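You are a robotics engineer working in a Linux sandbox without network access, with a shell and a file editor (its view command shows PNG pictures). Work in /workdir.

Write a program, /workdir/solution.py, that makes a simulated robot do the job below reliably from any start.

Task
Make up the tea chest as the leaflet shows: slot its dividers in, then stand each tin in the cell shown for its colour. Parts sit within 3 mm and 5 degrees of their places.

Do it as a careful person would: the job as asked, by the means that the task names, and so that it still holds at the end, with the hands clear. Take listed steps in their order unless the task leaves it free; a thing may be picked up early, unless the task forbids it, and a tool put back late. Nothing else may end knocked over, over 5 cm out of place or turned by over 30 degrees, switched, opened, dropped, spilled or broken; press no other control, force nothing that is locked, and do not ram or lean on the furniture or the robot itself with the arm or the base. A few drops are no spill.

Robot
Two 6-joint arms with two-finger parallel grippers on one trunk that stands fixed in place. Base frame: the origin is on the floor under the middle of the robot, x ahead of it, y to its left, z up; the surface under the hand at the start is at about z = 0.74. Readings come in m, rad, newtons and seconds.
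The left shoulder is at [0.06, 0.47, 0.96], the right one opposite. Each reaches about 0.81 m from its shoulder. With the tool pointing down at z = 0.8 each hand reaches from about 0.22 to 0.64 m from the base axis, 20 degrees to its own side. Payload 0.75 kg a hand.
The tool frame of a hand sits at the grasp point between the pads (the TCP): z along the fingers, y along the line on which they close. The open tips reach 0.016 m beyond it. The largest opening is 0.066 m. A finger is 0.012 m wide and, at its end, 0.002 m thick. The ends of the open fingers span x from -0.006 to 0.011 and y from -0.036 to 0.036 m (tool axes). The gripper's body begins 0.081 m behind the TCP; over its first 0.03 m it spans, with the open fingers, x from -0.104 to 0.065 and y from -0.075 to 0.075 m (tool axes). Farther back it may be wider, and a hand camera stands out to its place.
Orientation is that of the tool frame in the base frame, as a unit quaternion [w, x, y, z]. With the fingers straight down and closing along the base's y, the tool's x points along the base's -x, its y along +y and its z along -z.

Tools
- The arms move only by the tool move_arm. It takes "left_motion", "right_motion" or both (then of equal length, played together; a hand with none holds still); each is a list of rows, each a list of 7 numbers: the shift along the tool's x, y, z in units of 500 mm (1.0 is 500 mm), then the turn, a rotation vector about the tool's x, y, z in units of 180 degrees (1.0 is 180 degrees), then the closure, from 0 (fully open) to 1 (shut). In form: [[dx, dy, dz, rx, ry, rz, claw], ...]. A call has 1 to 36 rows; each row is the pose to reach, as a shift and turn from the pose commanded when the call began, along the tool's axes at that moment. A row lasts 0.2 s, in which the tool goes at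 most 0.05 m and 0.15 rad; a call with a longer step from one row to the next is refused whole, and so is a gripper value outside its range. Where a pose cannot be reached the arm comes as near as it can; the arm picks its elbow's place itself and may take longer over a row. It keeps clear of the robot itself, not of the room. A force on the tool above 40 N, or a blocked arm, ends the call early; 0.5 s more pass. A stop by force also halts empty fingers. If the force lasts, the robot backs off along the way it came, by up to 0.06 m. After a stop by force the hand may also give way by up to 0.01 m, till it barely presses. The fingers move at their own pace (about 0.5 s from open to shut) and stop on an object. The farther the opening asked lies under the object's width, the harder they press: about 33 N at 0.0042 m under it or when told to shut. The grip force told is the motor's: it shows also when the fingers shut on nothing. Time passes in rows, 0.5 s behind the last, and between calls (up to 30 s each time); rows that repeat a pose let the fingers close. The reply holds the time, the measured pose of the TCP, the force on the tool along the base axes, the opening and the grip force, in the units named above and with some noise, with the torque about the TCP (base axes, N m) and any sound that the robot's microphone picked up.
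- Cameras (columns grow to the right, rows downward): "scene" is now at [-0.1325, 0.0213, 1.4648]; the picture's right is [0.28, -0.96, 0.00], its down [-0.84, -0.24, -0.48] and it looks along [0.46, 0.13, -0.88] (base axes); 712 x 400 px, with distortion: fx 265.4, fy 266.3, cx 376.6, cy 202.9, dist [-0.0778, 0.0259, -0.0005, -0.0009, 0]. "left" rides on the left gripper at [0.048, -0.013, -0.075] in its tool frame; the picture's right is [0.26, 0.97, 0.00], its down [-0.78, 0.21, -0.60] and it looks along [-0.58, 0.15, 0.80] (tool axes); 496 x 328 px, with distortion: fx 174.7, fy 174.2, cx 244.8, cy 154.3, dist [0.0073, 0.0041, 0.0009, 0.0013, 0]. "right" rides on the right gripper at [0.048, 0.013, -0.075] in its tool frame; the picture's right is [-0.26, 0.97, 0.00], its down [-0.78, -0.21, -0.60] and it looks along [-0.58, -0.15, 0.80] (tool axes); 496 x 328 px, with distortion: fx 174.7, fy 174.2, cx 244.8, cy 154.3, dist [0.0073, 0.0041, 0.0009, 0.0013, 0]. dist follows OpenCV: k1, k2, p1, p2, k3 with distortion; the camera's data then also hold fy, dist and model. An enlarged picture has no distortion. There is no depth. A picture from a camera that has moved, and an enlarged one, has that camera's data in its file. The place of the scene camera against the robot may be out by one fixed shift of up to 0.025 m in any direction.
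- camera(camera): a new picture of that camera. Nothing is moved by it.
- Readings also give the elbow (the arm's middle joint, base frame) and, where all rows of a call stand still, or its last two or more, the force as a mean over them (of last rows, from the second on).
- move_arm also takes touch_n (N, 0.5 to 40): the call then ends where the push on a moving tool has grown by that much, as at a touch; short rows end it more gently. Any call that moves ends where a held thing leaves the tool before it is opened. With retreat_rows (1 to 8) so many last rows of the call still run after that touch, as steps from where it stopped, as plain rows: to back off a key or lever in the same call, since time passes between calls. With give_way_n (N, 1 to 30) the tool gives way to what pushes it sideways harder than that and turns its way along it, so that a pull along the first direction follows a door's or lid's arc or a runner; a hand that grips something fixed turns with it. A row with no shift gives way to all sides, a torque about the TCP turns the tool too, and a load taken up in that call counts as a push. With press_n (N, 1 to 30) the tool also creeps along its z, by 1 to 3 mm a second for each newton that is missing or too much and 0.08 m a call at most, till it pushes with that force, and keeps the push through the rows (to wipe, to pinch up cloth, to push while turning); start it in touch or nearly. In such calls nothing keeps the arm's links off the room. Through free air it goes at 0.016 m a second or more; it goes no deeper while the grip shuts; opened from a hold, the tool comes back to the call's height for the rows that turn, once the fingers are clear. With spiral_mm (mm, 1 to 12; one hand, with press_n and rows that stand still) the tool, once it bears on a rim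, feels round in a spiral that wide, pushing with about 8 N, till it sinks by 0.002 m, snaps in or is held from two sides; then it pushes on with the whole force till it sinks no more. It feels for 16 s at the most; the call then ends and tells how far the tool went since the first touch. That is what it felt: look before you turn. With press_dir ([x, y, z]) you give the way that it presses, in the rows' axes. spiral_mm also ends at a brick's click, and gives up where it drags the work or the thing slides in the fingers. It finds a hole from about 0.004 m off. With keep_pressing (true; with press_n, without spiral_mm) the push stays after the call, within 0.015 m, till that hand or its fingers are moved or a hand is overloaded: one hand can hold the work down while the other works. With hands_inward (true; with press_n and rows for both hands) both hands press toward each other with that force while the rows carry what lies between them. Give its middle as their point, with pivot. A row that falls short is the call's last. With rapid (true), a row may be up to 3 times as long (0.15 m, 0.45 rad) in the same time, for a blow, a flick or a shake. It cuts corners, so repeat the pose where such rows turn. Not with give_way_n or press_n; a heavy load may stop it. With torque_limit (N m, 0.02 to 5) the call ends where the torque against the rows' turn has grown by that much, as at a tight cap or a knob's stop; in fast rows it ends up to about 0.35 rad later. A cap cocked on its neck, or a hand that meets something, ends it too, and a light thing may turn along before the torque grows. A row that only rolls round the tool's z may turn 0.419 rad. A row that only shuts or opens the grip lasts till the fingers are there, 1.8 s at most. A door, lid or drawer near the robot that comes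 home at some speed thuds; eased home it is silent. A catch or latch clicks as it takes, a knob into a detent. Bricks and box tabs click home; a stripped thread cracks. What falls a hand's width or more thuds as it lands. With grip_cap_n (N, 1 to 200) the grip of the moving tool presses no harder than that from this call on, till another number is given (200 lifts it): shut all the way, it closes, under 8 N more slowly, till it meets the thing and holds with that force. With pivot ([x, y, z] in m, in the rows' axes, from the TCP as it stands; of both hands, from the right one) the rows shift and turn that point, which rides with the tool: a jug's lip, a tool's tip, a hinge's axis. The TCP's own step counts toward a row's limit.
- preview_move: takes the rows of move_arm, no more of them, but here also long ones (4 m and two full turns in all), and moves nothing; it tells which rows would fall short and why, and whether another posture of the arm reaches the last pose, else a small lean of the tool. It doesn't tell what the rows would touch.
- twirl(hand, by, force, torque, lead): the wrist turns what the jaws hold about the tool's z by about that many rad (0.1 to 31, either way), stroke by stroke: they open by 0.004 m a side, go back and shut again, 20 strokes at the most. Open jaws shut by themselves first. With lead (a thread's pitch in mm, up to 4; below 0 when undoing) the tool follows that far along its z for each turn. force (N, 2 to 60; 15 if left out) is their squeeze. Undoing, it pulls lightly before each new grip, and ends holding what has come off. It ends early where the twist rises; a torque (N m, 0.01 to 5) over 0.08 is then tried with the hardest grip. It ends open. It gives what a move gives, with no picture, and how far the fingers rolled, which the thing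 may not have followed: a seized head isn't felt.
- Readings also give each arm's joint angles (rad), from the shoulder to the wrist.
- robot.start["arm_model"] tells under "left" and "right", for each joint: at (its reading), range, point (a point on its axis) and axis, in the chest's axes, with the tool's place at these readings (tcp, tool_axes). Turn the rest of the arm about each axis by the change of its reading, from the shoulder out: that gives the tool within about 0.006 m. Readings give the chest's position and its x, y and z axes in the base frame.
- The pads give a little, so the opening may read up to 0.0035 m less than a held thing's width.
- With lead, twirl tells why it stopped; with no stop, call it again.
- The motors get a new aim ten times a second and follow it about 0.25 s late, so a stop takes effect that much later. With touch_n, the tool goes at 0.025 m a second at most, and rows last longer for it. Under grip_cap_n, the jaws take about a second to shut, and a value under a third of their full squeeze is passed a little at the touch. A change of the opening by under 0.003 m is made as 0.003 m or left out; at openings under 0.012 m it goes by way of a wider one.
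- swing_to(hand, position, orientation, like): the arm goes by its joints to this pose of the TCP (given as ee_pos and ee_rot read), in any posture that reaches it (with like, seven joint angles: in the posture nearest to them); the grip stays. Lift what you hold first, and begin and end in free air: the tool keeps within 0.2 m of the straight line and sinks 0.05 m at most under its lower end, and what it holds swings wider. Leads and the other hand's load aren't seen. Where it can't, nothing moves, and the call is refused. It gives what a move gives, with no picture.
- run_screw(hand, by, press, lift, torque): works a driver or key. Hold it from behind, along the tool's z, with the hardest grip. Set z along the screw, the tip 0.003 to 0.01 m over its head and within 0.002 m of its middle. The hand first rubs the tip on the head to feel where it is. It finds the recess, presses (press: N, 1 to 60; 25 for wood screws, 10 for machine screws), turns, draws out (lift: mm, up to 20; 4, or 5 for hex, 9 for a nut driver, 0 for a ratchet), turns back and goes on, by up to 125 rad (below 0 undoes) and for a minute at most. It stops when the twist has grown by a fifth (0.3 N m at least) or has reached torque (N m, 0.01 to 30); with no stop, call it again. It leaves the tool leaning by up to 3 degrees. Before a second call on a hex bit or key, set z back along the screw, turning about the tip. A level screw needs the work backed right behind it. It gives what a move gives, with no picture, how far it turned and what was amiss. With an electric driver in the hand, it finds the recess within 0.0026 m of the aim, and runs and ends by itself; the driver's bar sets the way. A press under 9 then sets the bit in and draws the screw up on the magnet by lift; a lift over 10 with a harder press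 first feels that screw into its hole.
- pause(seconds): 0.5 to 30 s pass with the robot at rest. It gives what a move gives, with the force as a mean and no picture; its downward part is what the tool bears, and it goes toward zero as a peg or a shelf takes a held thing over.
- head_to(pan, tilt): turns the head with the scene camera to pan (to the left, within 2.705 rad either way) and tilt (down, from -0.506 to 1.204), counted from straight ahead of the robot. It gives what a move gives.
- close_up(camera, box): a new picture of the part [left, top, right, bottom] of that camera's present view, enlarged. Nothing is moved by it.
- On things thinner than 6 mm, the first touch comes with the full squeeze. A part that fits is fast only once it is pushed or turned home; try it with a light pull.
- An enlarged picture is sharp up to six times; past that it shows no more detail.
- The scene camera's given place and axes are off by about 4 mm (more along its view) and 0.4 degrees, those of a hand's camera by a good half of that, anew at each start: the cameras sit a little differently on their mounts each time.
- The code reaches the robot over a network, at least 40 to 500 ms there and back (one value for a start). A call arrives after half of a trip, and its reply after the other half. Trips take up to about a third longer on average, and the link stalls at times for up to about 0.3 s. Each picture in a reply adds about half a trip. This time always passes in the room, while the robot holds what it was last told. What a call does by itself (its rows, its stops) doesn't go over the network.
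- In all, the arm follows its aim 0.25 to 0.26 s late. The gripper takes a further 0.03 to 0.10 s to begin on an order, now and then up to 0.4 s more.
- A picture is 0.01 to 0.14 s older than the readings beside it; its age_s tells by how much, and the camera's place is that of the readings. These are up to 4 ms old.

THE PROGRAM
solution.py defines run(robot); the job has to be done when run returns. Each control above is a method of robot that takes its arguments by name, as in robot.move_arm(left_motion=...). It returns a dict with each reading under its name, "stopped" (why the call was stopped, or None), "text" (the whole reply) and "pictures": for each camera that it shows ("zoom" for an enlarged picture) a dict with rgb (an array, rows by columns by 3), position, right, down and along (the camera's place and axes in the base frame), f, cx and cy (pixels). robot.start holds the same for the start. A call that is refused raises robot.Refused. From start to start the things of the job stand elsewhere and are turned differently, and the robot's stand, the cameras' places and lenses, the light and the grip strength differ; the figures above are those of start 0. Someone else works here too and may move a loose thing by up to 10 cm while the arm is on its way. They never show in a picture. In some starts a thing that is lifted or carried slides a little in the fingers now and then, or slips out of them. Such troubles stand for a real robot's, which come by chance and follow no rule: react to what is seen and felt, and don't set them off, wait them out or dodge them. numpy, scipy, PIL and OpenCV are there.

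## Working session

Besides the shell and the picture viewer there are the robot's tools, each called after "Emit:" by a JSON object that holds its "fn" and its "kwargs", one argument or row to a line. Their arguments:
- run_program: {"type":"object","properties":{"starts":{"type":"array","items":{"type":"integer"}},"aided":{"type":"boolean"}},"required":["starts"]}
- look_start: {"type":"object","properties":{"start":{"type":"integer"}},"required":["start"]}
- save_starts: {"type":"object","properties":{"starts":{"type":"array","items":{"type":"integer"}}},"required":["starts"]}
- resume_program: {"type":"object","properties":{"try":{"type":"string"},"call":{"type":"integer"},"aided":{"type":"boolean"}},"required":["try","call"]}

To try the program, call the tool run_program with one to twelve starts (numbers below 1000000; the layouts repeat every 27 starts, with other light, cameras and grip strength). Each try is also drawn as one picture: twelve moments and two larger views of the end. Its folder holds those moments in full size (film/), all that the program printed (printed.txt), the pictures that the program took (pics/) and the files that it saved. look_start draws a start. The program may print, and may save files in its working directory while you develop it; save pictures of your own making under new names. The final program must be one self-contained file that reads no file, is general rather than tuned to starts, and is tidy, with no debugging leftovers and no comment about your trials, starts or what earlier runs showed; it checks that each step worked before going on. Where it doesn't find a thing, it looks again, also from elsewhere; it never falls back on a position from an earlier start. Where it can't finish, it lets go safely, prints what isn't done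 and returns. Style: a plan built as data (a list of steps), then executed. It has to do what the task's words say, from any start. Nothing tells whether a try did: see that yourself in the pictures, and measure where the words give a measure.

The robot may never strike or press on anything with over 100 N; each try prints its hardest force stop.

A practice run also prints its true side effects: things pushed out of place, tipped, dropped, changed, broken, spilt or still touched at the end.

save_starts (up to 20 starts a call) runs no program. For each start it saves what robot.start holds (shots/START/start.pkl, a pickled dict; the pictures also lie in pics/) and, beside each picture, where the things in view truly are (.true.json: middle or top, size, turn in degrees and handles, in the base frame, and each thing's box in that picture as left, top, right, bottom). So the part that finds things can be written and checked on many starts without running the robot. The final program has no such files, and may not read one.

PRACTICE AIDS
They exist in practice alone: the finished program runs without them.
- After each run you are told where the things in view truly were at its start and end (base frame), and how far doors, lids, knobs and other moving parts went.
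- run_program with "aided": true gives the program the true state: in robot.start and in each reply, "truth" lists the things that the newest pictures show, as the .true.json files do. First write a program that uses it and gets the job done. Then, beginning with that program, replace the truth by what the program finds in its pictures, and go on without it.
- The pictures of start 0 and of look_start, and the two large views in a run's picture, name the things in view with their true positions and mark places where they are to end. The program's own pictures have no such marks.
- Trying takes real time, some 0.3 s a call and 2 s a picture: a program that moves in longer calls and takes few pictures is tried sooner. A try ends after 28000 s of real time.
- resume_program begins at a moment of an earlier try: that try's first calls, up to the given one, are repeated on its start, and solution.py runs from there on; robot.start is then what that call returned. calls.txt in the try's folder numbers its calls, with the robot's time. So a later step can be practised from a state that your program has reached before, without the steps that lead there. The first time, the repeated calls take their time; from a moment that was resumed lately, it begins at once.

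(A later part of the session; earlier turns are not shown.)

View /tmp/m.png

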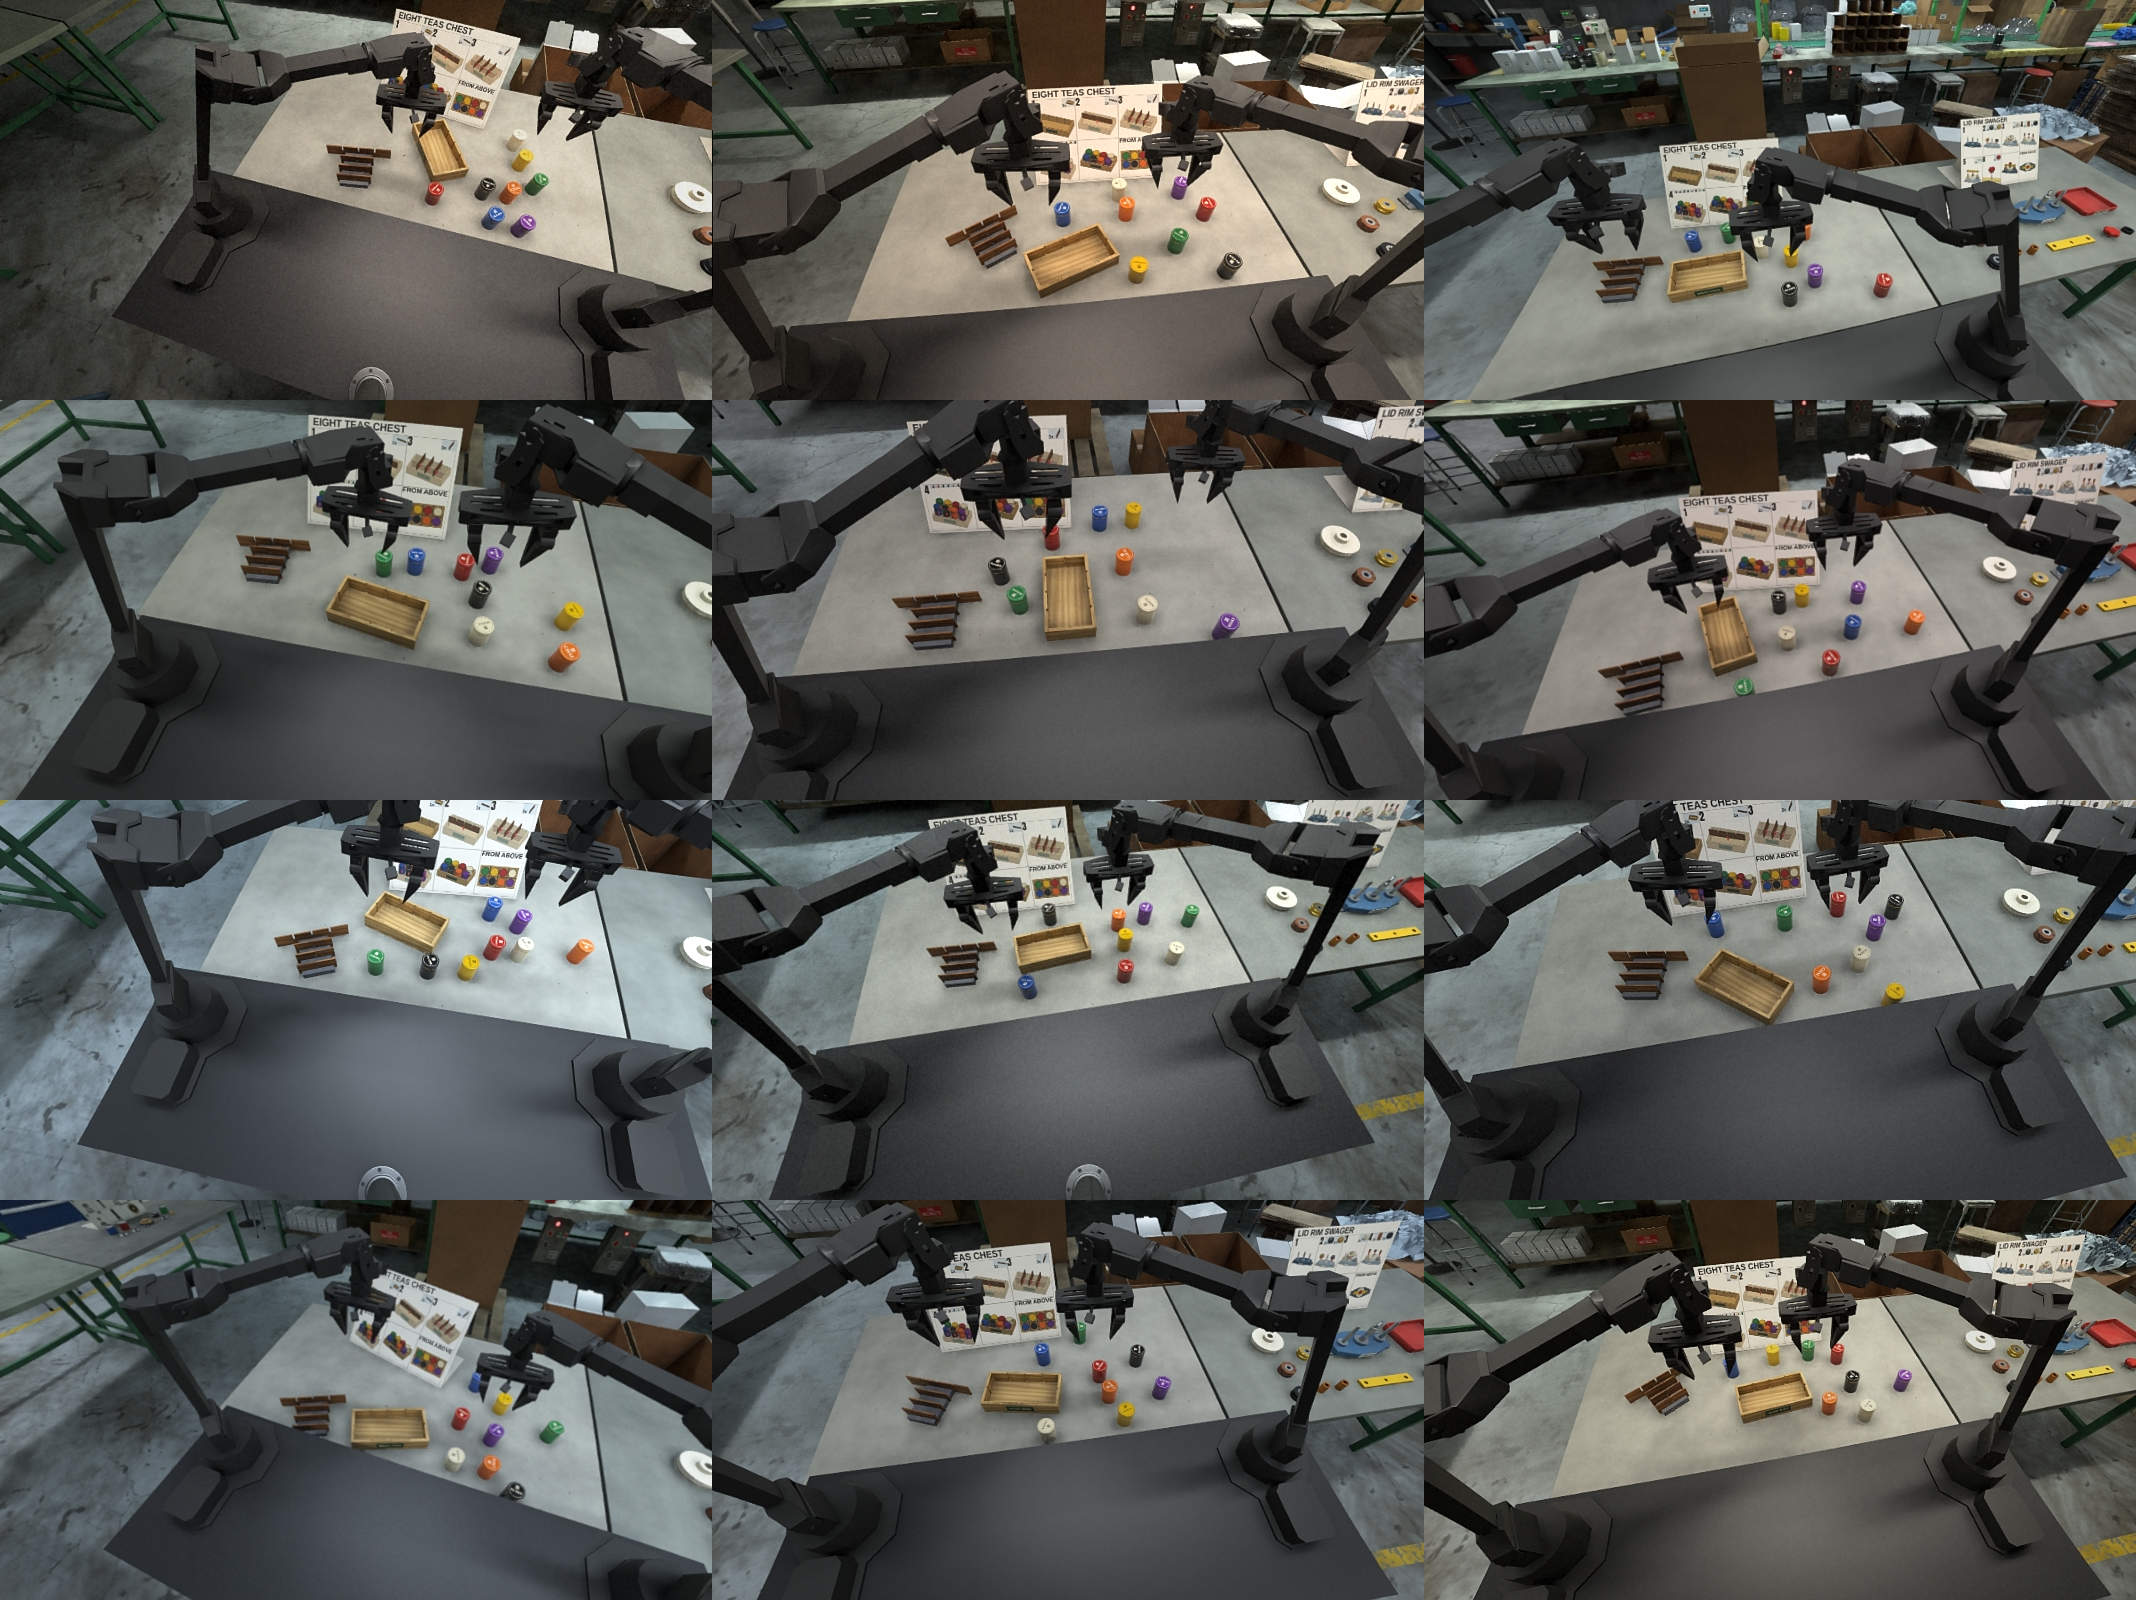

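```bash
mkdir -p /workdir/dev; cd /workdir; cat > dev/base.py <<'E'
import pickle, json
import numpy as np, cv2
from scipy.spatial.transform import Rotation as Rot

def qmat(q): return Rot.from_quat([q[1],q[2],q[3],q[0]]).as_matrix()
def rz(a): return Rot.from_rotvec([0,0,a]).as_matrix()
DOWN=np.diag([-1.,1,-1])
def down(yaw): return rz(yaw)@DOWN

class Bot:
    def __init__(s,robot):
        s.r=robot; s.last=robot.start; s.claw={'left':0.,'right':0.}; s.log=[]
    def pose(s,h): return np.array(s.last[h+'_ee_pos']),qmat(s.last[h+'_ee_rot'])
    def rows(s,h,p,R,claw=None,step=0.045,turn=0.14,hold=0):
        p0,R0=s.pose(h)
        if claw is not None: s.claw[h]=claw
        d=R0.T@(np.array(p)-p0); w=Rot.from_matrix(R0.T@R).as_rotvec()
        n=max(1,int(np.ceil(max(np.linalg.norm(d)/step,np.linalg.norm(w)/turn))))
        rows=[list(d*k/n/0.5)+list(w*k/n/np.pi)+[s.claw[h]] for k in range(1,n+1)]
        return rows+[rows[-1]]*hold
    def call(s,name,**kw):
        r=getattr(s.r,name)(**kw)
        if 'left_ee_pos' in r: s.last=r
        s.log.append((name,kw,r))
        return r
    def go(s,h,p,R,claw=None,step=0.045,hold=0,**kw):
        return s.call('move_arm',**{h+'_motion':s.rows(h,p,R,claw,step,hold=hold)},**kw)
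    def dump(s):
        pickle.dump([('start',{},s.r.start)]+s.log,open('log.pkl','wb'))
def project(pic,P):
    d=np.atleast_2d(P)-pic['position']
    x=d@pic['right']/(d@pic['along']); y=d@pic['down']/(d@pic['along'])
    k1,k2,p1,p2,k3=pic.get('dist',[0]*5); r2=x*x+y*y; g=1+k1*r2+k2*r2*r2+k3*r2**3
    return np.c_[pic['f']*(x*g+2*p1*x*y+p2*(r2+2*x*x))+pic['cx'],pic.get('fy',pic['f'])*(y*g+p1*(r2+2*y*y)+2*p2*x*y)+pic['cy']]
E
cat > dev/e1.py <<'E'
def run(robot):
    b=Bot(robot)
    print(robot.start.keys()); 
    T={t['name']:t for t in robot.start['truth']} if isinstance(robot.start['truth'],list) else None
    print(robot.start['truth'])
    r=b.go('left',[0.25,0.55,1.08],down(0.0)); print(r['text'], r['pictures'].keys())
    r=b.go('right',[0.25,-0.55,1.08],down(0.0)); print(r['text'])
    r=b.call('head_to',pan=0.0,tilt=0.9); print(r['text'], r['pictures'].keys())
    r=b.call('camera',camera='scene'); print(r['text']); print(r.keys()); print(r['truth'])
    pic=r['pictures']['scene']
    for t in r['truth']:
        if t['name'] in('leaflet','bamboo tea chest','divider stand'):
            u,v=project(pic,t['centre'])[0]; w=75 if t['name']=='leaflet' else 55
            z=b.call('close_up',camera='scene',box=[int(u-w),int(v-w*.75),int(u+w),int(v+w*.75)])
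            print(z['text']); print({k:(v if k!='rgb' else v.shape) for k,v in z['pictures']['zoom'].items()})
    b.dump()
E
cat dev/base.py dev/e1.py > solution.py
```

```text
(no output)
```

Emit:
{"fn": "run_program", "kwargs": {
  "starts": [2],
  "aided": true
}}

```text
start 2: the program ran to its end; ended at 7 s after 6 calls; force stops 0; side effects: none; picture: runs/004_start2/film.png
truly, at the start (base frame, m): bamboo tea chest middle [0.457, 0.156, 0.763], turned -89.0 degrees; long divider middle [0.555, 0.416, 0.766], turned -95.0 degrees; short divider middle [0.447, 0.425, 0.766], turned -95.0 degrees; short divider middle [0.483, 0.422, 0.766], turned -95.0 degrees; short divider middle [0.519, 0.419, 0.766], turned -95.0 degrees; green tea tin middle [0.614, 0.093, 0.773], turned 137.0 degrees; yellow tea tin middle [0.468, -0.102, 0.773], turned -39.0 degrees; red tea tin middle [0.304, -0.343, 0.773], turned 166.0 degrees; cream tea tin middle [0.524, -0.012, 0.773], turned -176.0 degrees; blue tea tin middle [0.6, 0.21, 0.773], turned 63.0 degrees; black tea tin middle [0.336, -0.073, 0.773], turned -80.0 degrees; orange tea tin middle [0.573, -0.169, 0.773], turned -25.0 degrees; purple tea tin middle [0.38, -0.158, 0.773], turned 89.0 degrees; divider stand middle [0.501, 0.421, 0.749], turned -95.0 degrees
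truly, at the end (base frame, m): bamboo tea chest middle [0.457, 0.156, 0.763], turned -89.0 degrees; long divider middle [0.555, 0.416, 0.766], turned -95.0 degrees; short divider middle [0.447, 0.425, 0.766], turned -95.0 degrees; short divider middle [0.483, 0.422, 0.766], turned -95.0 degrees; short divider middle [0.519, 0.419, 0.766], turned -95.0 degrees; green tea tin middle [0.614, 0.093, 0.773], turned 137.0 degrees; yellow tea tin middle [0.468, -0.102, 0.773], turned -39.0 degrees; red tea tin middle [0.304, -0.343, 0.773], turned 166.0 degrees; cream tea tin middle [0.524, -0.012, 0.773], turned -176.0 degrees; blue tea tin middle [0.6, 0.21, 0.773], turned 63.0 degrees; black tea tin middle [0.336, -0.073, 0.773], turned -80.0 degrees; orange tea tin middle [0.573, -0.169, 0.773], turned -25.0 degrees; purple tea tin middle [0.38, -0.158, 0.773], turned 89.0 degrees; black roller middle [0.31, -0.76, 0.752], turned -90.0 degrees; rusty roller middle [0.41, -0.77, 0.752], turned -90.0 degrees; divider stand middle [0.501, 0.421, 0.749], turned -95.0 degrees
': [0.483, 0.422, 0.766], 'size': [0.107, 0.004, 0.04], 'yaw': -95.0, 'tilt': 0, 'foot_top_z': [0.746, 0.786]}, {'name': 'short divider', 'centre': [0.519, 0.419, 0.766], 'size': [0.107, 0.004, 0.04], 'yaw': -95.0, 'tilt': 0, 'foot_top_z': [0.746, 0.786]}, {'name': 'green tea tin', 'centre': [0.614, 0.093, 0.773], 'size': [0.046, 0.046, 0.066], 'yaw': 137.0, 'tilt': 0, 'foot_top_z': [0.74, 0.806]}, {'name': 'yellow tea tin', 'centre': [0.468, -0.102, 0.773], 'size': [0.046, 0.046, 0.066], 'yaw': -39.0, 'tilt': 0, 'foot_top_z': [0.74, 0.806]}, {'name': 'red tea tin', 'centre': [0.304, -0.343, 0.773], 'size': [0.046, 0.046, 0.066], 'yaw': 166.0, 'tilt': 0, 'foot_top_z': [0.74, 0.806]}, {'name': 'cream tea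 tin', 'centre': [0.524, -0.012, 0.773], 'size': [0.046, 0.046, 0.066], 'yaw': -176.0, 'tilt': 0, 'foot_top_z': [0.74, 0.806]}, {'name': 'blue tea tin', 'centre': [0.6, 0.21, 0.773], 'size': [0.046, 0.046, 0.066], 'yaw': 63.0, 'tilt': 0, 'foot_top_z': [0.74, 0.806]}, {'name': 'black tea tin', 'centre': [0.336, -0.073, 0.773], 'size': [0.046, 0.046, 0.066], 'yaw': -80.0, 'tilt': 0, 'foot_top_z': [0.74, 0.806]}, {'name': 'orange tea tin', 'centre': [0.573, -0.169, 0.773], 'size': [0.046, 0.046, 0.066], 'yaw': -25.0, 'tilt': 0, 'foot_top_z': [0.74, 0.806]}, {'name': 'purple tea tin', 'centre': [0.38, -0.158, 0.773], 'size': [0.046, 0.046, 0.066], 'yaw': 89.0, 'tilt': 0, 'foot_top_z': [0.74, 0.806]}, {'name': 'black roller', 'centre': [0.31, -0.76, 0.752], 'size': [0.052, 0.052, 0.024], 'yaw': -90.0, 'tilt': 0, 'foot_top_z': [0.74, 0.764]}, {'name': 'rusty roller', 'centre': [0.41, -0.77, 0.752], 'size': [0.052, 0.052, 0.024], 'yaw': -90.0, 'tilt': 0, 'foot_top_z': [0.74, 0.764]}, {'name': 'divider stand', 'centre': [0.501, 0.421, 0.749], 'size': [0.09, 0.14, 0.018], 'yaw': -95.0, 'tilt': 0, 'foot_top_z': [0.74, 0.758]}]
4.76 times; it has an f, cx and cy of its own
{'position': array([-1.1520e-01,  1.0000e-04,  1.4794e+00]), 'right': array([ 0.0012, -1.    ,  0.    ]), 'down': array([-0.7835, -0.0009, -0.6213]), 'along': array([ 6.213e-01,  7.000e-04, -7.835e-01]), 'f': 1337.6, 'cx': 585.0, 'cy': 205.3, 'age_s': 0.02, 'rgb': (398, 712, 3)}
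4.73 times; it has an f, cx and cy of its own
{'position': array([-1.1520e-01,  1.0000e-04,  1.4794e+00]), 'right': array([ 0.0012, -1.    ,  0.    ]), 'down': array([-0.7835, -0.0009, -0.6213]), 'along': array([ 6.213e-01,  7.000e-04, -7.835e-01]), 'f': 1329.1, 'cx': 948.4, 'cy': 241.7, 'age_s': 0.046, 'rgb': (398, 712, 3)}
```

```bash
cd /workdir; ls -R runs/004_start2; cat runs/004_start2/calls.txt | cut -c1-300; grep -v "'name'" runs/004_start2/printed.txt | cut -c1-300 | head -90
```

```text
runs/004_start2:
calls.txt
film
film.png
log.pkl
pics
printed.txt
solution.py

runs/004_start2/film:
00_0s.png
01_0s.png
02_5s.png
03_5s.png
04_5s.png
05_5s.png
06_6s.png
07_6s.png
08_6s.png
09_6s.png
10_7s.png
11_7s.png

runs/004_start2/pics:
000_left.json
000_left.png
000_right.json
000_right.png
000_scene.json
000_scene.png
005_scene.json
005_scene.png
006_zoom.json
006_zoom.png
007_zoom.json
007_zoom.png
1 2.0 s move_arm
2 5.0 s move_arm
3 6.2 s head_to
4 6.3 s camera
5 6.5 s close_up
6 6.6 s close_up
dict_keys(['stopped', 'text', 'time_s', 'left_ee_pos', 'left_ee_rot', 'left_wrist_force', 'left_torque', 'left_opening', 'left_finger_force', 'left_joint angles', 'left_elbow', 'right_ee_pos', 'right_ee_rot', 'right_wrist_force', 'right_torque', 'right_opening', 'right_finger_force', 'right_joint an
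time_s: 2.0
left_ee_pos: [0.2512, 0.5498, 1.0789]
left_ee_rot: [0.002, -0.001, 1.0, -0.005]
left_wrist_force: [2.9, 1.2, 3.1]
left_torque: [0.04, -0.01, 0.05]
left_opening: 0.0659
left_finger_force: 0.0
left_joint angles: [-0.405, -0.499, 0.0, 1.981, 0.012, 1.662, -0.403]
left_elbow: [-0.0241, 0.434, 1.2522]
right_ee_pos: [0.2851, -0.0409, 1.0437]
right_ee_rot: [-0.005, -0.004, 1.0, -0.009]
right_wrist_force: [1.0, 2.2, 0.5]
right_torque: [-0.04, 0.05, 0.06]
right_opening: 0.0659
right_finger_force: 0.1
right_joint angles: [1.087, 0.483, 0.0, 0.934, 0.002, 1.745, 1.08]
right_elbow: [0.149, -0.3, 1.198]
left joints allow a turn about the tool's z of: [2.618, -3.316]
chest position: [0.0, -0.0001, 0.9599]
chest axes: [[1.0, 0.0, 0.0], [0.0, 1.0, 0.0], [0.0, 0.0, 1.0]]
head pan, tilt: [-0.208, 0.705] dict_keys([])
time_s: 5.0
left_ee_pos: [0.2509, 0.5498, 1.0786]
left_ee_rot: [0.002, 0.0, 1.0, -0.007]
left_wrist_force: [2.6, -1.1, 2.5]
left_torque: [0.02, -0.05, 0.07]
left_opening: 0.0659
left_finger_force: 0.0
left_joint angles: [-0.408, -0.499, 0.0, 1.983, 0.014, 1.662, -0.408]
left_elbow: [-0.0241, 0.434, 1.2522]
right_ee_pos: [0.246, -0.5491, 1.0739]
right_ee_rot: [-0.005, 0.002, 1.0, 0.012]
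right_wrist_force: [-2.5, 1.6, -4.1]
right_torque: [0.01, -0.01, -0.06]
right_opening: 0.0659
right_finger_force: 0.1
right_joint angles: [-0.419, -0.504, 0.0, 2.002, 0.017, 1.665, -0.415]
right_elbow: [-0.025, -0.4319, 1.2512]
right joints allow a turn about the tool's z of: [3.491, -2.618]
chest position: [0.0, -0.0001, 0.9599]
chest axes: [[1.0, 0.0, 0.0], [0.0, 1.0, 0.0], [0.0, 0.0, 1.0]]
head pan, tilt: [-0.208, 0.705]
time_s: 6.2
left_ee_pos: [0.2508, 0.5498, 1.0785]
left_ee_rot: [0.002, 0.0, 1.0, -0.007]
left_wrist_force: [1.9, -0.3, 1.7]
left_torque: [0.04, -0.03, 0.09]
left_opening: 0.0659
left_finger_force: 0.1
left_joint angles: [-0.408, -0.499, 0.0, 1.983, 0.014, 1.662, -0.408]
left_elbow: [-0.0241, 0.434, 1.2522]
right_ee_pos: [0.2465, -0.5493, 1.0743]
right_ee_rot: [-0.005, 0.001, 1.0, 0.012]
right_wrist_force: [-2.3, 1.7, -2.9]
right_torque: [-0.08, -0.06, -0.04]
right_opening: 0.0659
right_finger_force: 0.0
right_joint angles: [-0.421, -0.504, 0.0, 1.998, 0.017, 1.665, -0.419]
right_elbow: [-0.025, -0.4319, 1.2512]
chest position: [0.0, -0.0001, 0.9599]
chest axes: [[1.0, 0.0, 0.0], [0.0, 1.0, 0.0], [0.0, 0.0, 1.0]]
head pan, tilt: [0.002, 0.901] dict_keys([])
taken
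dict_keys(['stopped', 'text', 'taken', 'truth', 'pictures'])
4.76 times; it has an f, cx and cy of its own
{'position': array([-1.1520e-01,  1.0000e-04,  1.4794e+00]), 'right': array([ 0.0012, -1.    ,  0.    ]), 'down': array([-0.7835, -0.0009, -0.6213]), 'along': array([ 6.213e-01,  7.000e-04, -7.835e-01]), 'f': 1337.6, 'cx': 585.0, 'cy': 205.3, 'age_s': 0.02, 'rgb': (398, 712, 3)}
4.73 times; it has an f, cx and cy of its own
{'position': array([-1.1520e-01,  1.0000e-04,  1.4794e+00]), 'right': array([ 0.0012, -1.    ,  0.    ]), 'down': array([-0.7835, -0.0009, -0.6213]), 'along': array([ 6.213e-01,  7.000e-04, -7.835e-01]), 'f': 1329.1, 'cx': 948.4, 'cy': 241.7, 'age_s': 0.046, 'rgb': (398, 712, 3)}
```

View /workdir/runs/004_start2/pics/005_scene.png

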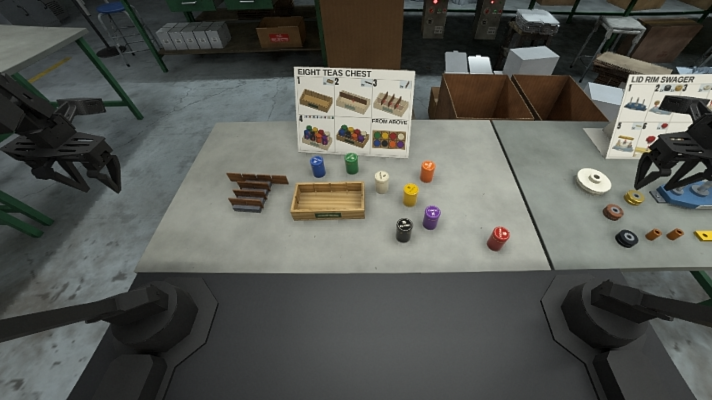

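View /workdir/runs/004_start2/pics/006_zoom.png

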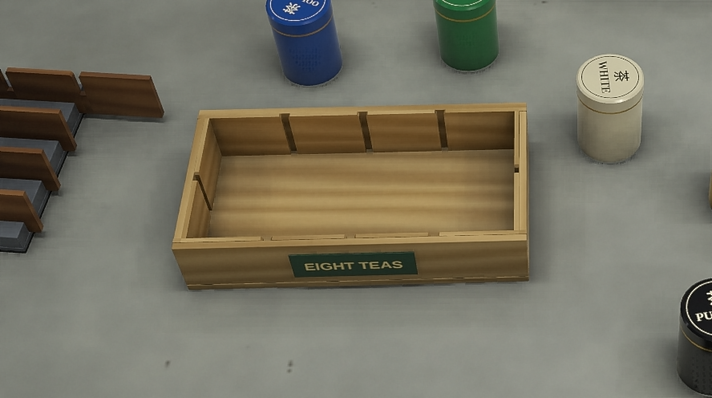

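View /workdir/runs/004_start2/pics/007_zoom.png

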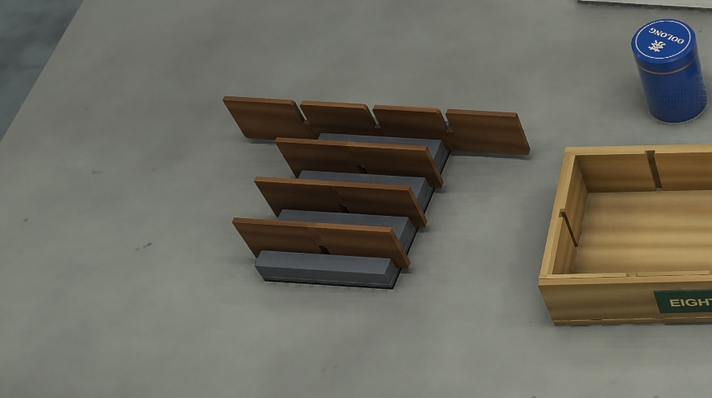

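```bash
cd /workdir; cat > dev/e2.py <<'E'
def run(robot):
    b=Bot(robot)
    T={t['name']:t for t in robot.start['truth']}
    r=b.go('left',[0.25,0.55,1.08],down(0.0))
    r=b.go('right',[0.25,-0.55,1.08],down(0.0))
    r=b.call('head_to',pan=0.0,tilt=0.9)
    z=b.call('close_up',camera='scene',box=[280,60,440,165]); print(z['text'])
    z=b.call('close_up',camera='scene',box=[345,112,425,162]); print(z['text'])
    z=b.call('close_up',camera='scene',box=[285,72,385,122]); print(z['text'])
    c=T['bamboo tea chest']['centre']
    r=b.go('left',[c[0]-0.03,c[1],1.0],down(0.0))
    r=b.go('left',[c[0]-0.03,c[1],0.87],down(0.0),hold=2)
    r=b.call('camera',camera='left')
    z=b.call('close_up',camera='left',box=[120,20,370,186]); print(z['text'])
    z=b.call('close_up',camera='left',box=[200,100,290,160]); print(z['text'])
    c=T['long divider']['centre']
    r=b.go('left',[c[0]-0.06,c[1],0.87],down(0.0),hold=2)
    r=b.call('camera',camera='left')
    z=b.call('close_up',camera='left',box=[120,20,370,186]); print(z['text'])
    b.dump()
E
cat dev/base.py dev/e2.py > solution.py
```

```text
(no output)
```

Emit:
{"fn": "run_program", "kwargs": {
  "starts": [2],
  "aided": true
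}}

```text
start 2: the program ran to its end; ended at 14 s after 14 calls; force stops 0; side effects: none; picture: runs/005_start2/film.png
truly, at the start (base frame, m): bamboo tea chest middle [0.457, 0.156, 0.763], turned -89.0 degrees; long divider middle [0.555, 0.416, 0.766], turned -95.0 degrees; short divider middle [0.447, 0.425, 0.766], turned -95.0 degrees; short divider middle [0.483, 0.422, 0.766], turned -95.0 degrees; short divider middle [0.519, 0.419, 0.766], turned -95.0 degrees; green tea tin middle [0.614, 0.093, 0.773], turned 137.0 degrees; yellow tea tin middle [0.468, -0.102, 0.773], turned -39.0 degrees; red tea tin middle [0.304, -0.343, 0.773], turned 166.0 degrees; cream tea tin middle [0.524, -0.012, 0.773], turned -176.0 degrees; blue tea tin middle [0.6, 0.21, 0.773], turned 63.0 degrees; black tea tin middle [0.336, -0.073, 0.773], turned -80.0 degrees; orange tea tin middle [0.573, -0.169, 0.773], turned -25.0 degrees; purple tea tin middle [0.38, -0.158, 0.773], turned 89.0 degrees; divider stand middle [0.501, 0.421, 0.749], turned -95.0 degrees
truly, at the end (base frame, m): bamboo tea chest middle [0.457, 0.156, 0.763], turned -89.0 degrees; long divider middle [0.555, 0.416, 0.766], turned -95.0 degrees; short divider middle [0.447, 0.425, 0.766], turned -95.0 degrees; short divider middle [0.483, 0.422, 0.766], turned -95.0 degrees; short divider middle [0.519, 0.419, 0.766], turned -95.0 degrees; green tea tin middle [0.614, 0.093, 0.773], turned 137.0 degrees; yellow tea tin middle [0.468, -0.102, 0.773], turned -39.0 degrees; red tea tin middle [0.304, -0.343, 0.773], turned 166.0 degrees; cream tea tin middle [0.524, -0.012, 0.773], turned -176.0 degrees; blue tea tin middle [0.6, 0.21, 0.773], turned 63.0 degrees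; black tea tin middle [0.336, -0.073, 0.773], turned -80.0 degrees; orange tea tin middle [0.573, -0.169, 0.773], turned -25.0 degrees; purple tea tin middle [0.38, -0.158, 0.773], turned 89.0 degrees; divider stand middle [0.501, 0.421, 0.749], turned -95.0 degrees; black roller middle [0.31, -0.76, 0.752], turned -90.0 degrees; rusty roller middle [0.41, -0.77, 0.752], turned -90.0 degrees
3.67 times; it has an f, cx and cy of its own
7.86 times; it has an f, cx and cy of its own
6.97 times; it has an f, cx and cy of its own
1.95 times; it has an f, cx and cy of its own
5.38 times; it has an f, cx and cy of its own
1.95 times; it has an f, cx and cy of its own
```

```bash
cd /workdir; ls runs/005_start2/pics/*.png; cat > dev/mont.py <<'E'
import sys
from PIL import Image
def mont(files,out,cols=2,scale=1):
    ims=[Image.open(f).convert('RGB') if isinstance(f,str) else Image.fromarray(f) for f in files]
    if scale!=1: ims=[i.resize((int(i.width*scale),int(i.height*scale)),Image.LANCZOS) for i in ims]
    w=max(i.width for i in ims);h=max(i.height for i in ims)
    rows=(len(ims)+cols-1)//cols
    M=Image.new('RGB',(w*cols,h*rows))
    for k,i in enumerate(ims): M.paste(i,((k%cols)*w,(k//cols)*h))
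    M.save(out)
if __name__=='__main__':
    mont(sys.argv[3:],'/tmp/m.png',int(sys.argv[1]),float(sys.argv[2]))
E
python3 dev/mont.py 2 1 $(ls runs/005_start2/pics/*zoom.png | head -3); cp /tmp/m.png /tmp/m1.png;  python3 dev/mont.py 2 1.5 $(ls runs/005_start2/pics/*.png | tail -5)
```

```text
runs/005_start2/pics/000_left.png
runs/005_start2/pics/000_right.png
runs/005_start2/pics/000_scene.png
runs/005_start2/pics/005_zoom.png
runs/005_start2/pics/006_zoom.png
runs/005_start2/pics/007_zoom.png
runs/005_start2/pics/010_left.png
runs/005_start2/pics/011_zoom.png
runs/005_start2/pics/012_zoom.png
runs/005_start2/pics/015_left.png
runs/005_start2/pics/016_zoom.png
```

View /tmp/m1.png

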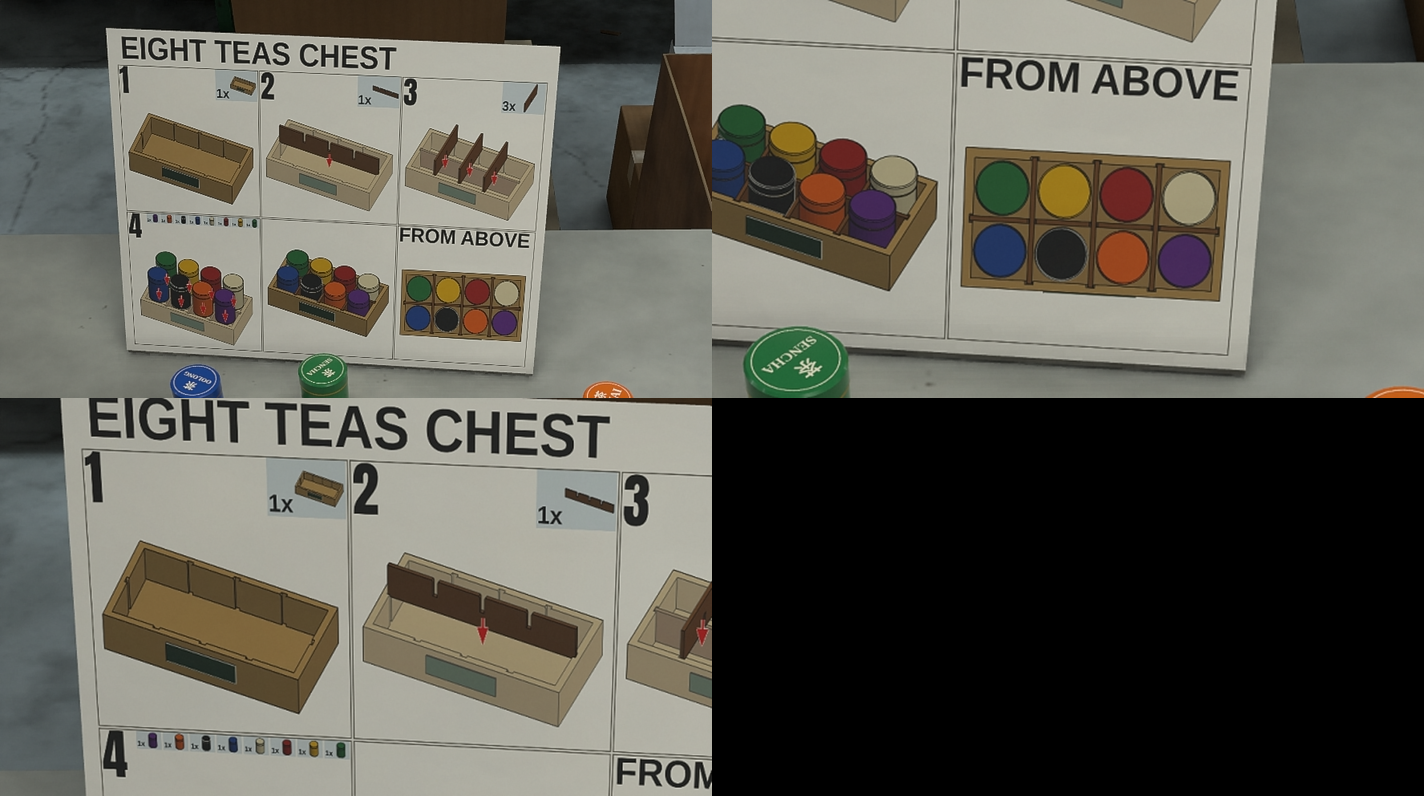

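View /tmp/m.png

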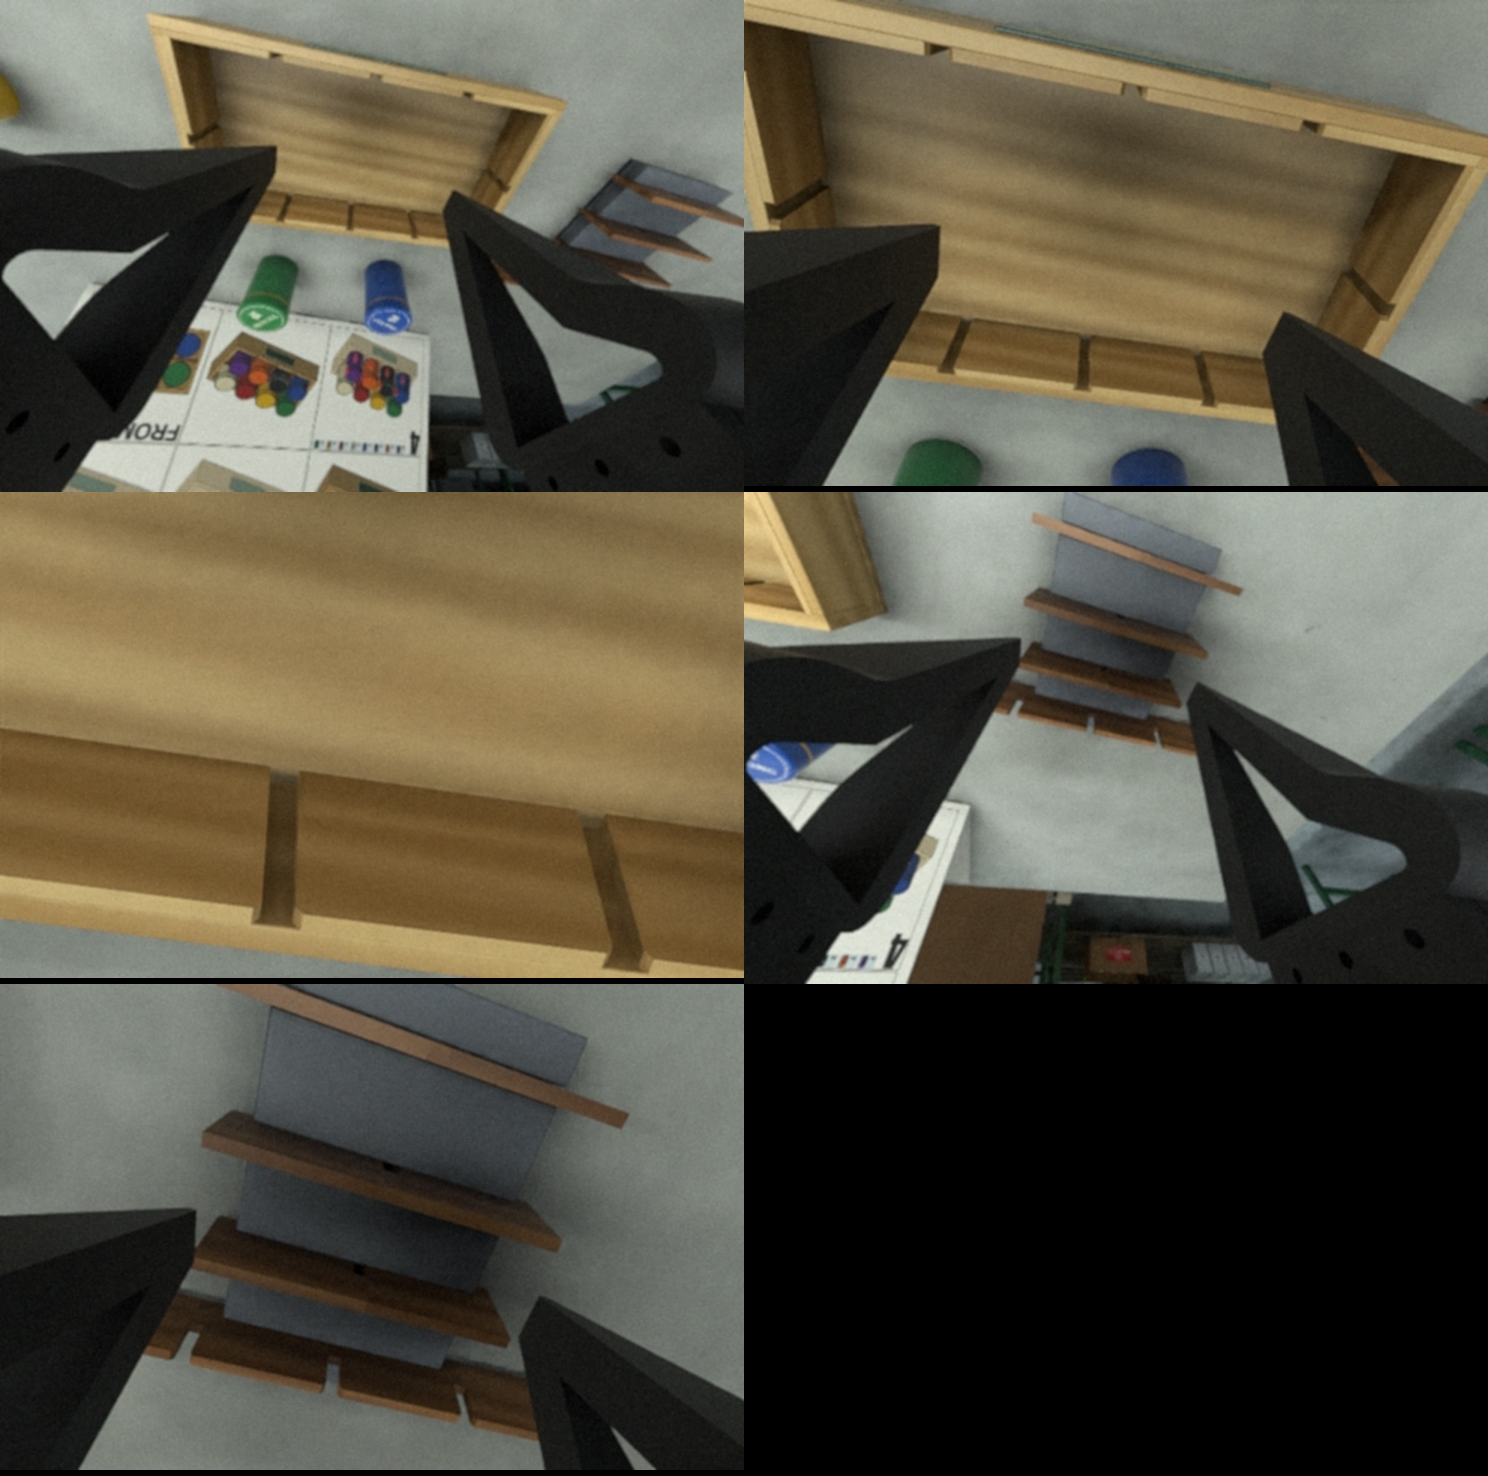

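```bash
cd /workdir
cat > dev/e3.py <<'E'
def ry(a): return Rot.from_rotvec([0,a,0]).as_matrix()
def zoom_at(b,cam,pic,P,z):
    u,v=project(pic,P)[0]; w=248/z; h=164/z
    return b.call('close_up',camera=cam,box=[int(u-w),int(v-h),int(u+w),int(v+h)])
def run(robot):
    b=Bot(robot)
    T={t['name']:t for t in robot.start['truth']}
    r=b.go('right',[0.25,-0.55,1.08],down(0.0))
    c=np.array(T['bamboo tea chest']['centre'])
    b.go('left',[c[0]-0.03,c[1],1.0],down(0.0),claw=1.0)
    for yaw,dx,dy,z in [(0,-0.03,0,0.87),(0,-0.02,0,0.83),(-0.8,-0.02,0.02,0.86),(-1.57,0,0.0,0.83),(-1.57,0,0.06,0.86),(-2.4,0.02,0.02,0.86),(-3.1,0.03,0,0.86),(-1.57,0,0.06,0.92),(0,-0.08,0,0.95),(0.8,-0.03,-0.03,0.87),(1.57,0,-0.03,0.86),(1.57,0,0,0.83)]:
        p=[c[0]+dx,c[1]+dy,z]
        try:
            b.go('left',p,down(yaw),hold=2)
        except robot.Refused as e: print(e)
        r=b.call('camera',camera='left')
        b.call('close_up',camera='left',box=[122,0,370,164])
    b.go('left',[c[0],c[1],0.86],down(0),hold=2)
    # step responses
    for ax in range(6):
        for s in [1]*6+[-1]*12+[1]*6:
            row=[0]*6+[1.0]; row[ax]=s*(0.001/0.5 if ax<3 else 0.3/180)
            r=b.call('move_arm',left_motion=[row])
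        b.call('camera',camera='left')
    b.dump()
E
cat dev/base.py dev/e3.py > solution.py
```

```text
(no output)
```

Emit:
{"fn": "run_program", "kwargs": {
  "starts": [2],
  "aided": true
}}

```text
start 2: the program ran to its end; ended at 155 s after 189 calls; force stops 0; side effects: none; picture: runs/006_start2/film.png
truly, at the start (base frame, m): bamboo tea chest middle [0.457, 0.156, 0.763], turned -89.0 degrees; long divider middle [0.555, 0.416, 0.766], turned -95.0 degrees; short divider middle [0.447, 0.425, 0.766], turned -95.0 degrees; short divider middle [0.483, 0.422, 0.766], turned -95.0 degrees; short divider middle [0.519, 0.419, 0.766], turned -95.0 degrees; green tea tin middle [0.614, 0.093, 0.773], turned 137.0 degrees; yellow tea tin middle [0.468, -0.102, 0.773], turned -39.0 degrees; red tea tin middle [0.304, -0.343, 0.773], turned 166.0 degrees; cream tea tin middle [0.524, -0.012, 0.773], turned -176.0 degrees; blue tea tin middle [0.6, 0.21, 0.773], turned 63.0 degrees; black tea tin middle [0.336, -0.073, 0.773], turned -80.0 degrees; orange tea tin middle [0.573, -0.169, 0.773], turned -25.0 degrees; purple tea tin middle [0.38, -0.158, 0.773], turned 89.0 degrees; divider stand middle [0.501, 0.421, 0.749], turned -95.0 degrees
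truly, at the end (base frame, m): bamboo tea chest middle [0.457, 0.156, 0.763], turned -89.0 degrees; long divider middle [0.555, 0.416, 0.766], turned -95.0 degrees; short divider middle [0.447, 0.425, 0.766], turned -95.0 degrees; short divider middle [0.483, 0.422, 0.766], turned -95.0 degrees; short divider middle [0.519, 0.419, 0.766], turned -95.0 degrees; green tea tin middle [0.614, 0.093, 0.773], turned 137.0 degrees; yellow tea tin middle [0.468, -0.102, 0.773], turned -39.0 degrees; red tea tin middle [0.304, -0.343, 0.773], turned 166.0 degrees; cream tea tin middle [0.524, -0.012, 0.773], turned -176.0 degrees; black tea tin middle [0.336, -0.073, 0.773], turned -80.0 degrees; orange tea tin middle [0.573, -0.169, 0.773], turned -25.0 degrees; purple tea tin middle [0.38, -0.158, 0.773], turned 89.0 degrees; divider stand middle [0.501, 0.421, 0.749], turned -95.0 degrees; leaflet middle [0.787, 0.087, 0.873], turned -96.0 degrees; black roller middle [0.31, -0.76, 0.752], turned -90.0 degrees; rusty roller middle [0.41, -0.77, 0.752], turned -90.0 degrees
```

```bash
cd /workdir; cat > /tmp/a.py <<'E'
import pickle,sys,glob
sys.path.insert(0,'dev')
from base import *
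np.set_printoptions(precision=2,suppress=True,linewidth=200)
L=pickle.load(open(sorted(glob.glob('runs/*/log.pkl'))[-1],'rb'))
steps=[(kw,r) for n,kw,r in L if n=='move_arm' and len(kw.get('left_motion',[]))==1]
print(len(steps))
for ax in range(6):
    S=steps[-144:][ax*24:ax*24+24]
    p0=np.array(S[0][1]['left_ee_pos']);R0=qmat(S[0][1]['left_ee_rot'])
    out=[]
    for kw,r in S:
        d=R0.T@(np.array(r['left_ee_pos'])-p0)*1000; w=np.degrees(Rot.from_matrix(R0.T@qmat(r['left_ee_rot'])).as_rotvec())
        out.append(np.r_[d,w])
    out=np.array(out)
    print(ax,out[:,ax]); print('  other range',np.ptp(out,axis=0))
print(S[0][1]['time_s'],S[1][1]['time_s'])
from mont import mont
mont([r['pictures']['left']['rgb'] for n,kw,r in L if n=='camera'][:12],'/tmp/m.png',4)
E
python3 /tmp/a.py
```

```text
144
0 [ 0.   -0.2  -0.    0.9   1.59  2.39  2.89  2.89  3.59  3.49  2.69  2.09  1.29  0.6  -1.1  -1.8  -2.6  -3.   -3.5  -3.9  -4.2  -3.5  -3.2  -3.  ]
  other range [ 7.79  4.85 10.39  0.69  0.91  0.57]
1 [ 0.    0.61  0.81  1.32  2.64  3.43  3.53  3.63  3.83  4.13  3.61  3.51  3.01  1.99  1.79  0.68 -1.14 -1.54 -1.74 -1.84 -1.84 -2.24 -2.24 -1.73]
  other range [4.23 6.37 8.92 0.57 0.69 0.23]
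2 [0.   0.3  0.5  0.71 1.02 2.01 2.11 2.2  2.39 2.37 2.36 2.35 2.34 2.23 2.22 2.02 1.79 1.48 1.28 1.19 1.01 0.93 1.05 0.95]
  other range [4.32 3.8  2.39 0.92 1.15 0.12]
3 [ 0.    0.23  0.57  0.8   0.92  1.49  1.15  1.15  0.46  0.46  0.12 -0.11 -0.34 -0.34 -0.8  -0.92 -1.37 -1.6  -1.6  -1.26 -1.15 -0.8  -0.57 -0.11]
  other range [4.37 5.81 7.13 3.1  1.03 0.68]
4 [ 0.    0.8   0.8   1.61  1.49  1.83  1.83  1.83  1.15  1.15  0.8   0.57  0.34  0.23  0.12 -0.11 -0.69 -0.8  -0.8  -0.23 -0.23  0.23  0.57  0.57]
  other range [5.44 5.65 8.96 1.15 2.64 0.68]
5 [ 0.    0.34  0.46  0.57  1.26  1.37  1.37  1.37  1.15  1.15  0.57  0.57  0.11  0.11 -0.57 -0.69 -0.69 -1.49 -1.49 -1.38 -1.26 -1.26 -0.69 -0.69]
  other range [2.42 1.59 2.19 0.46 0.57 2.86]
136.1 136.8
```

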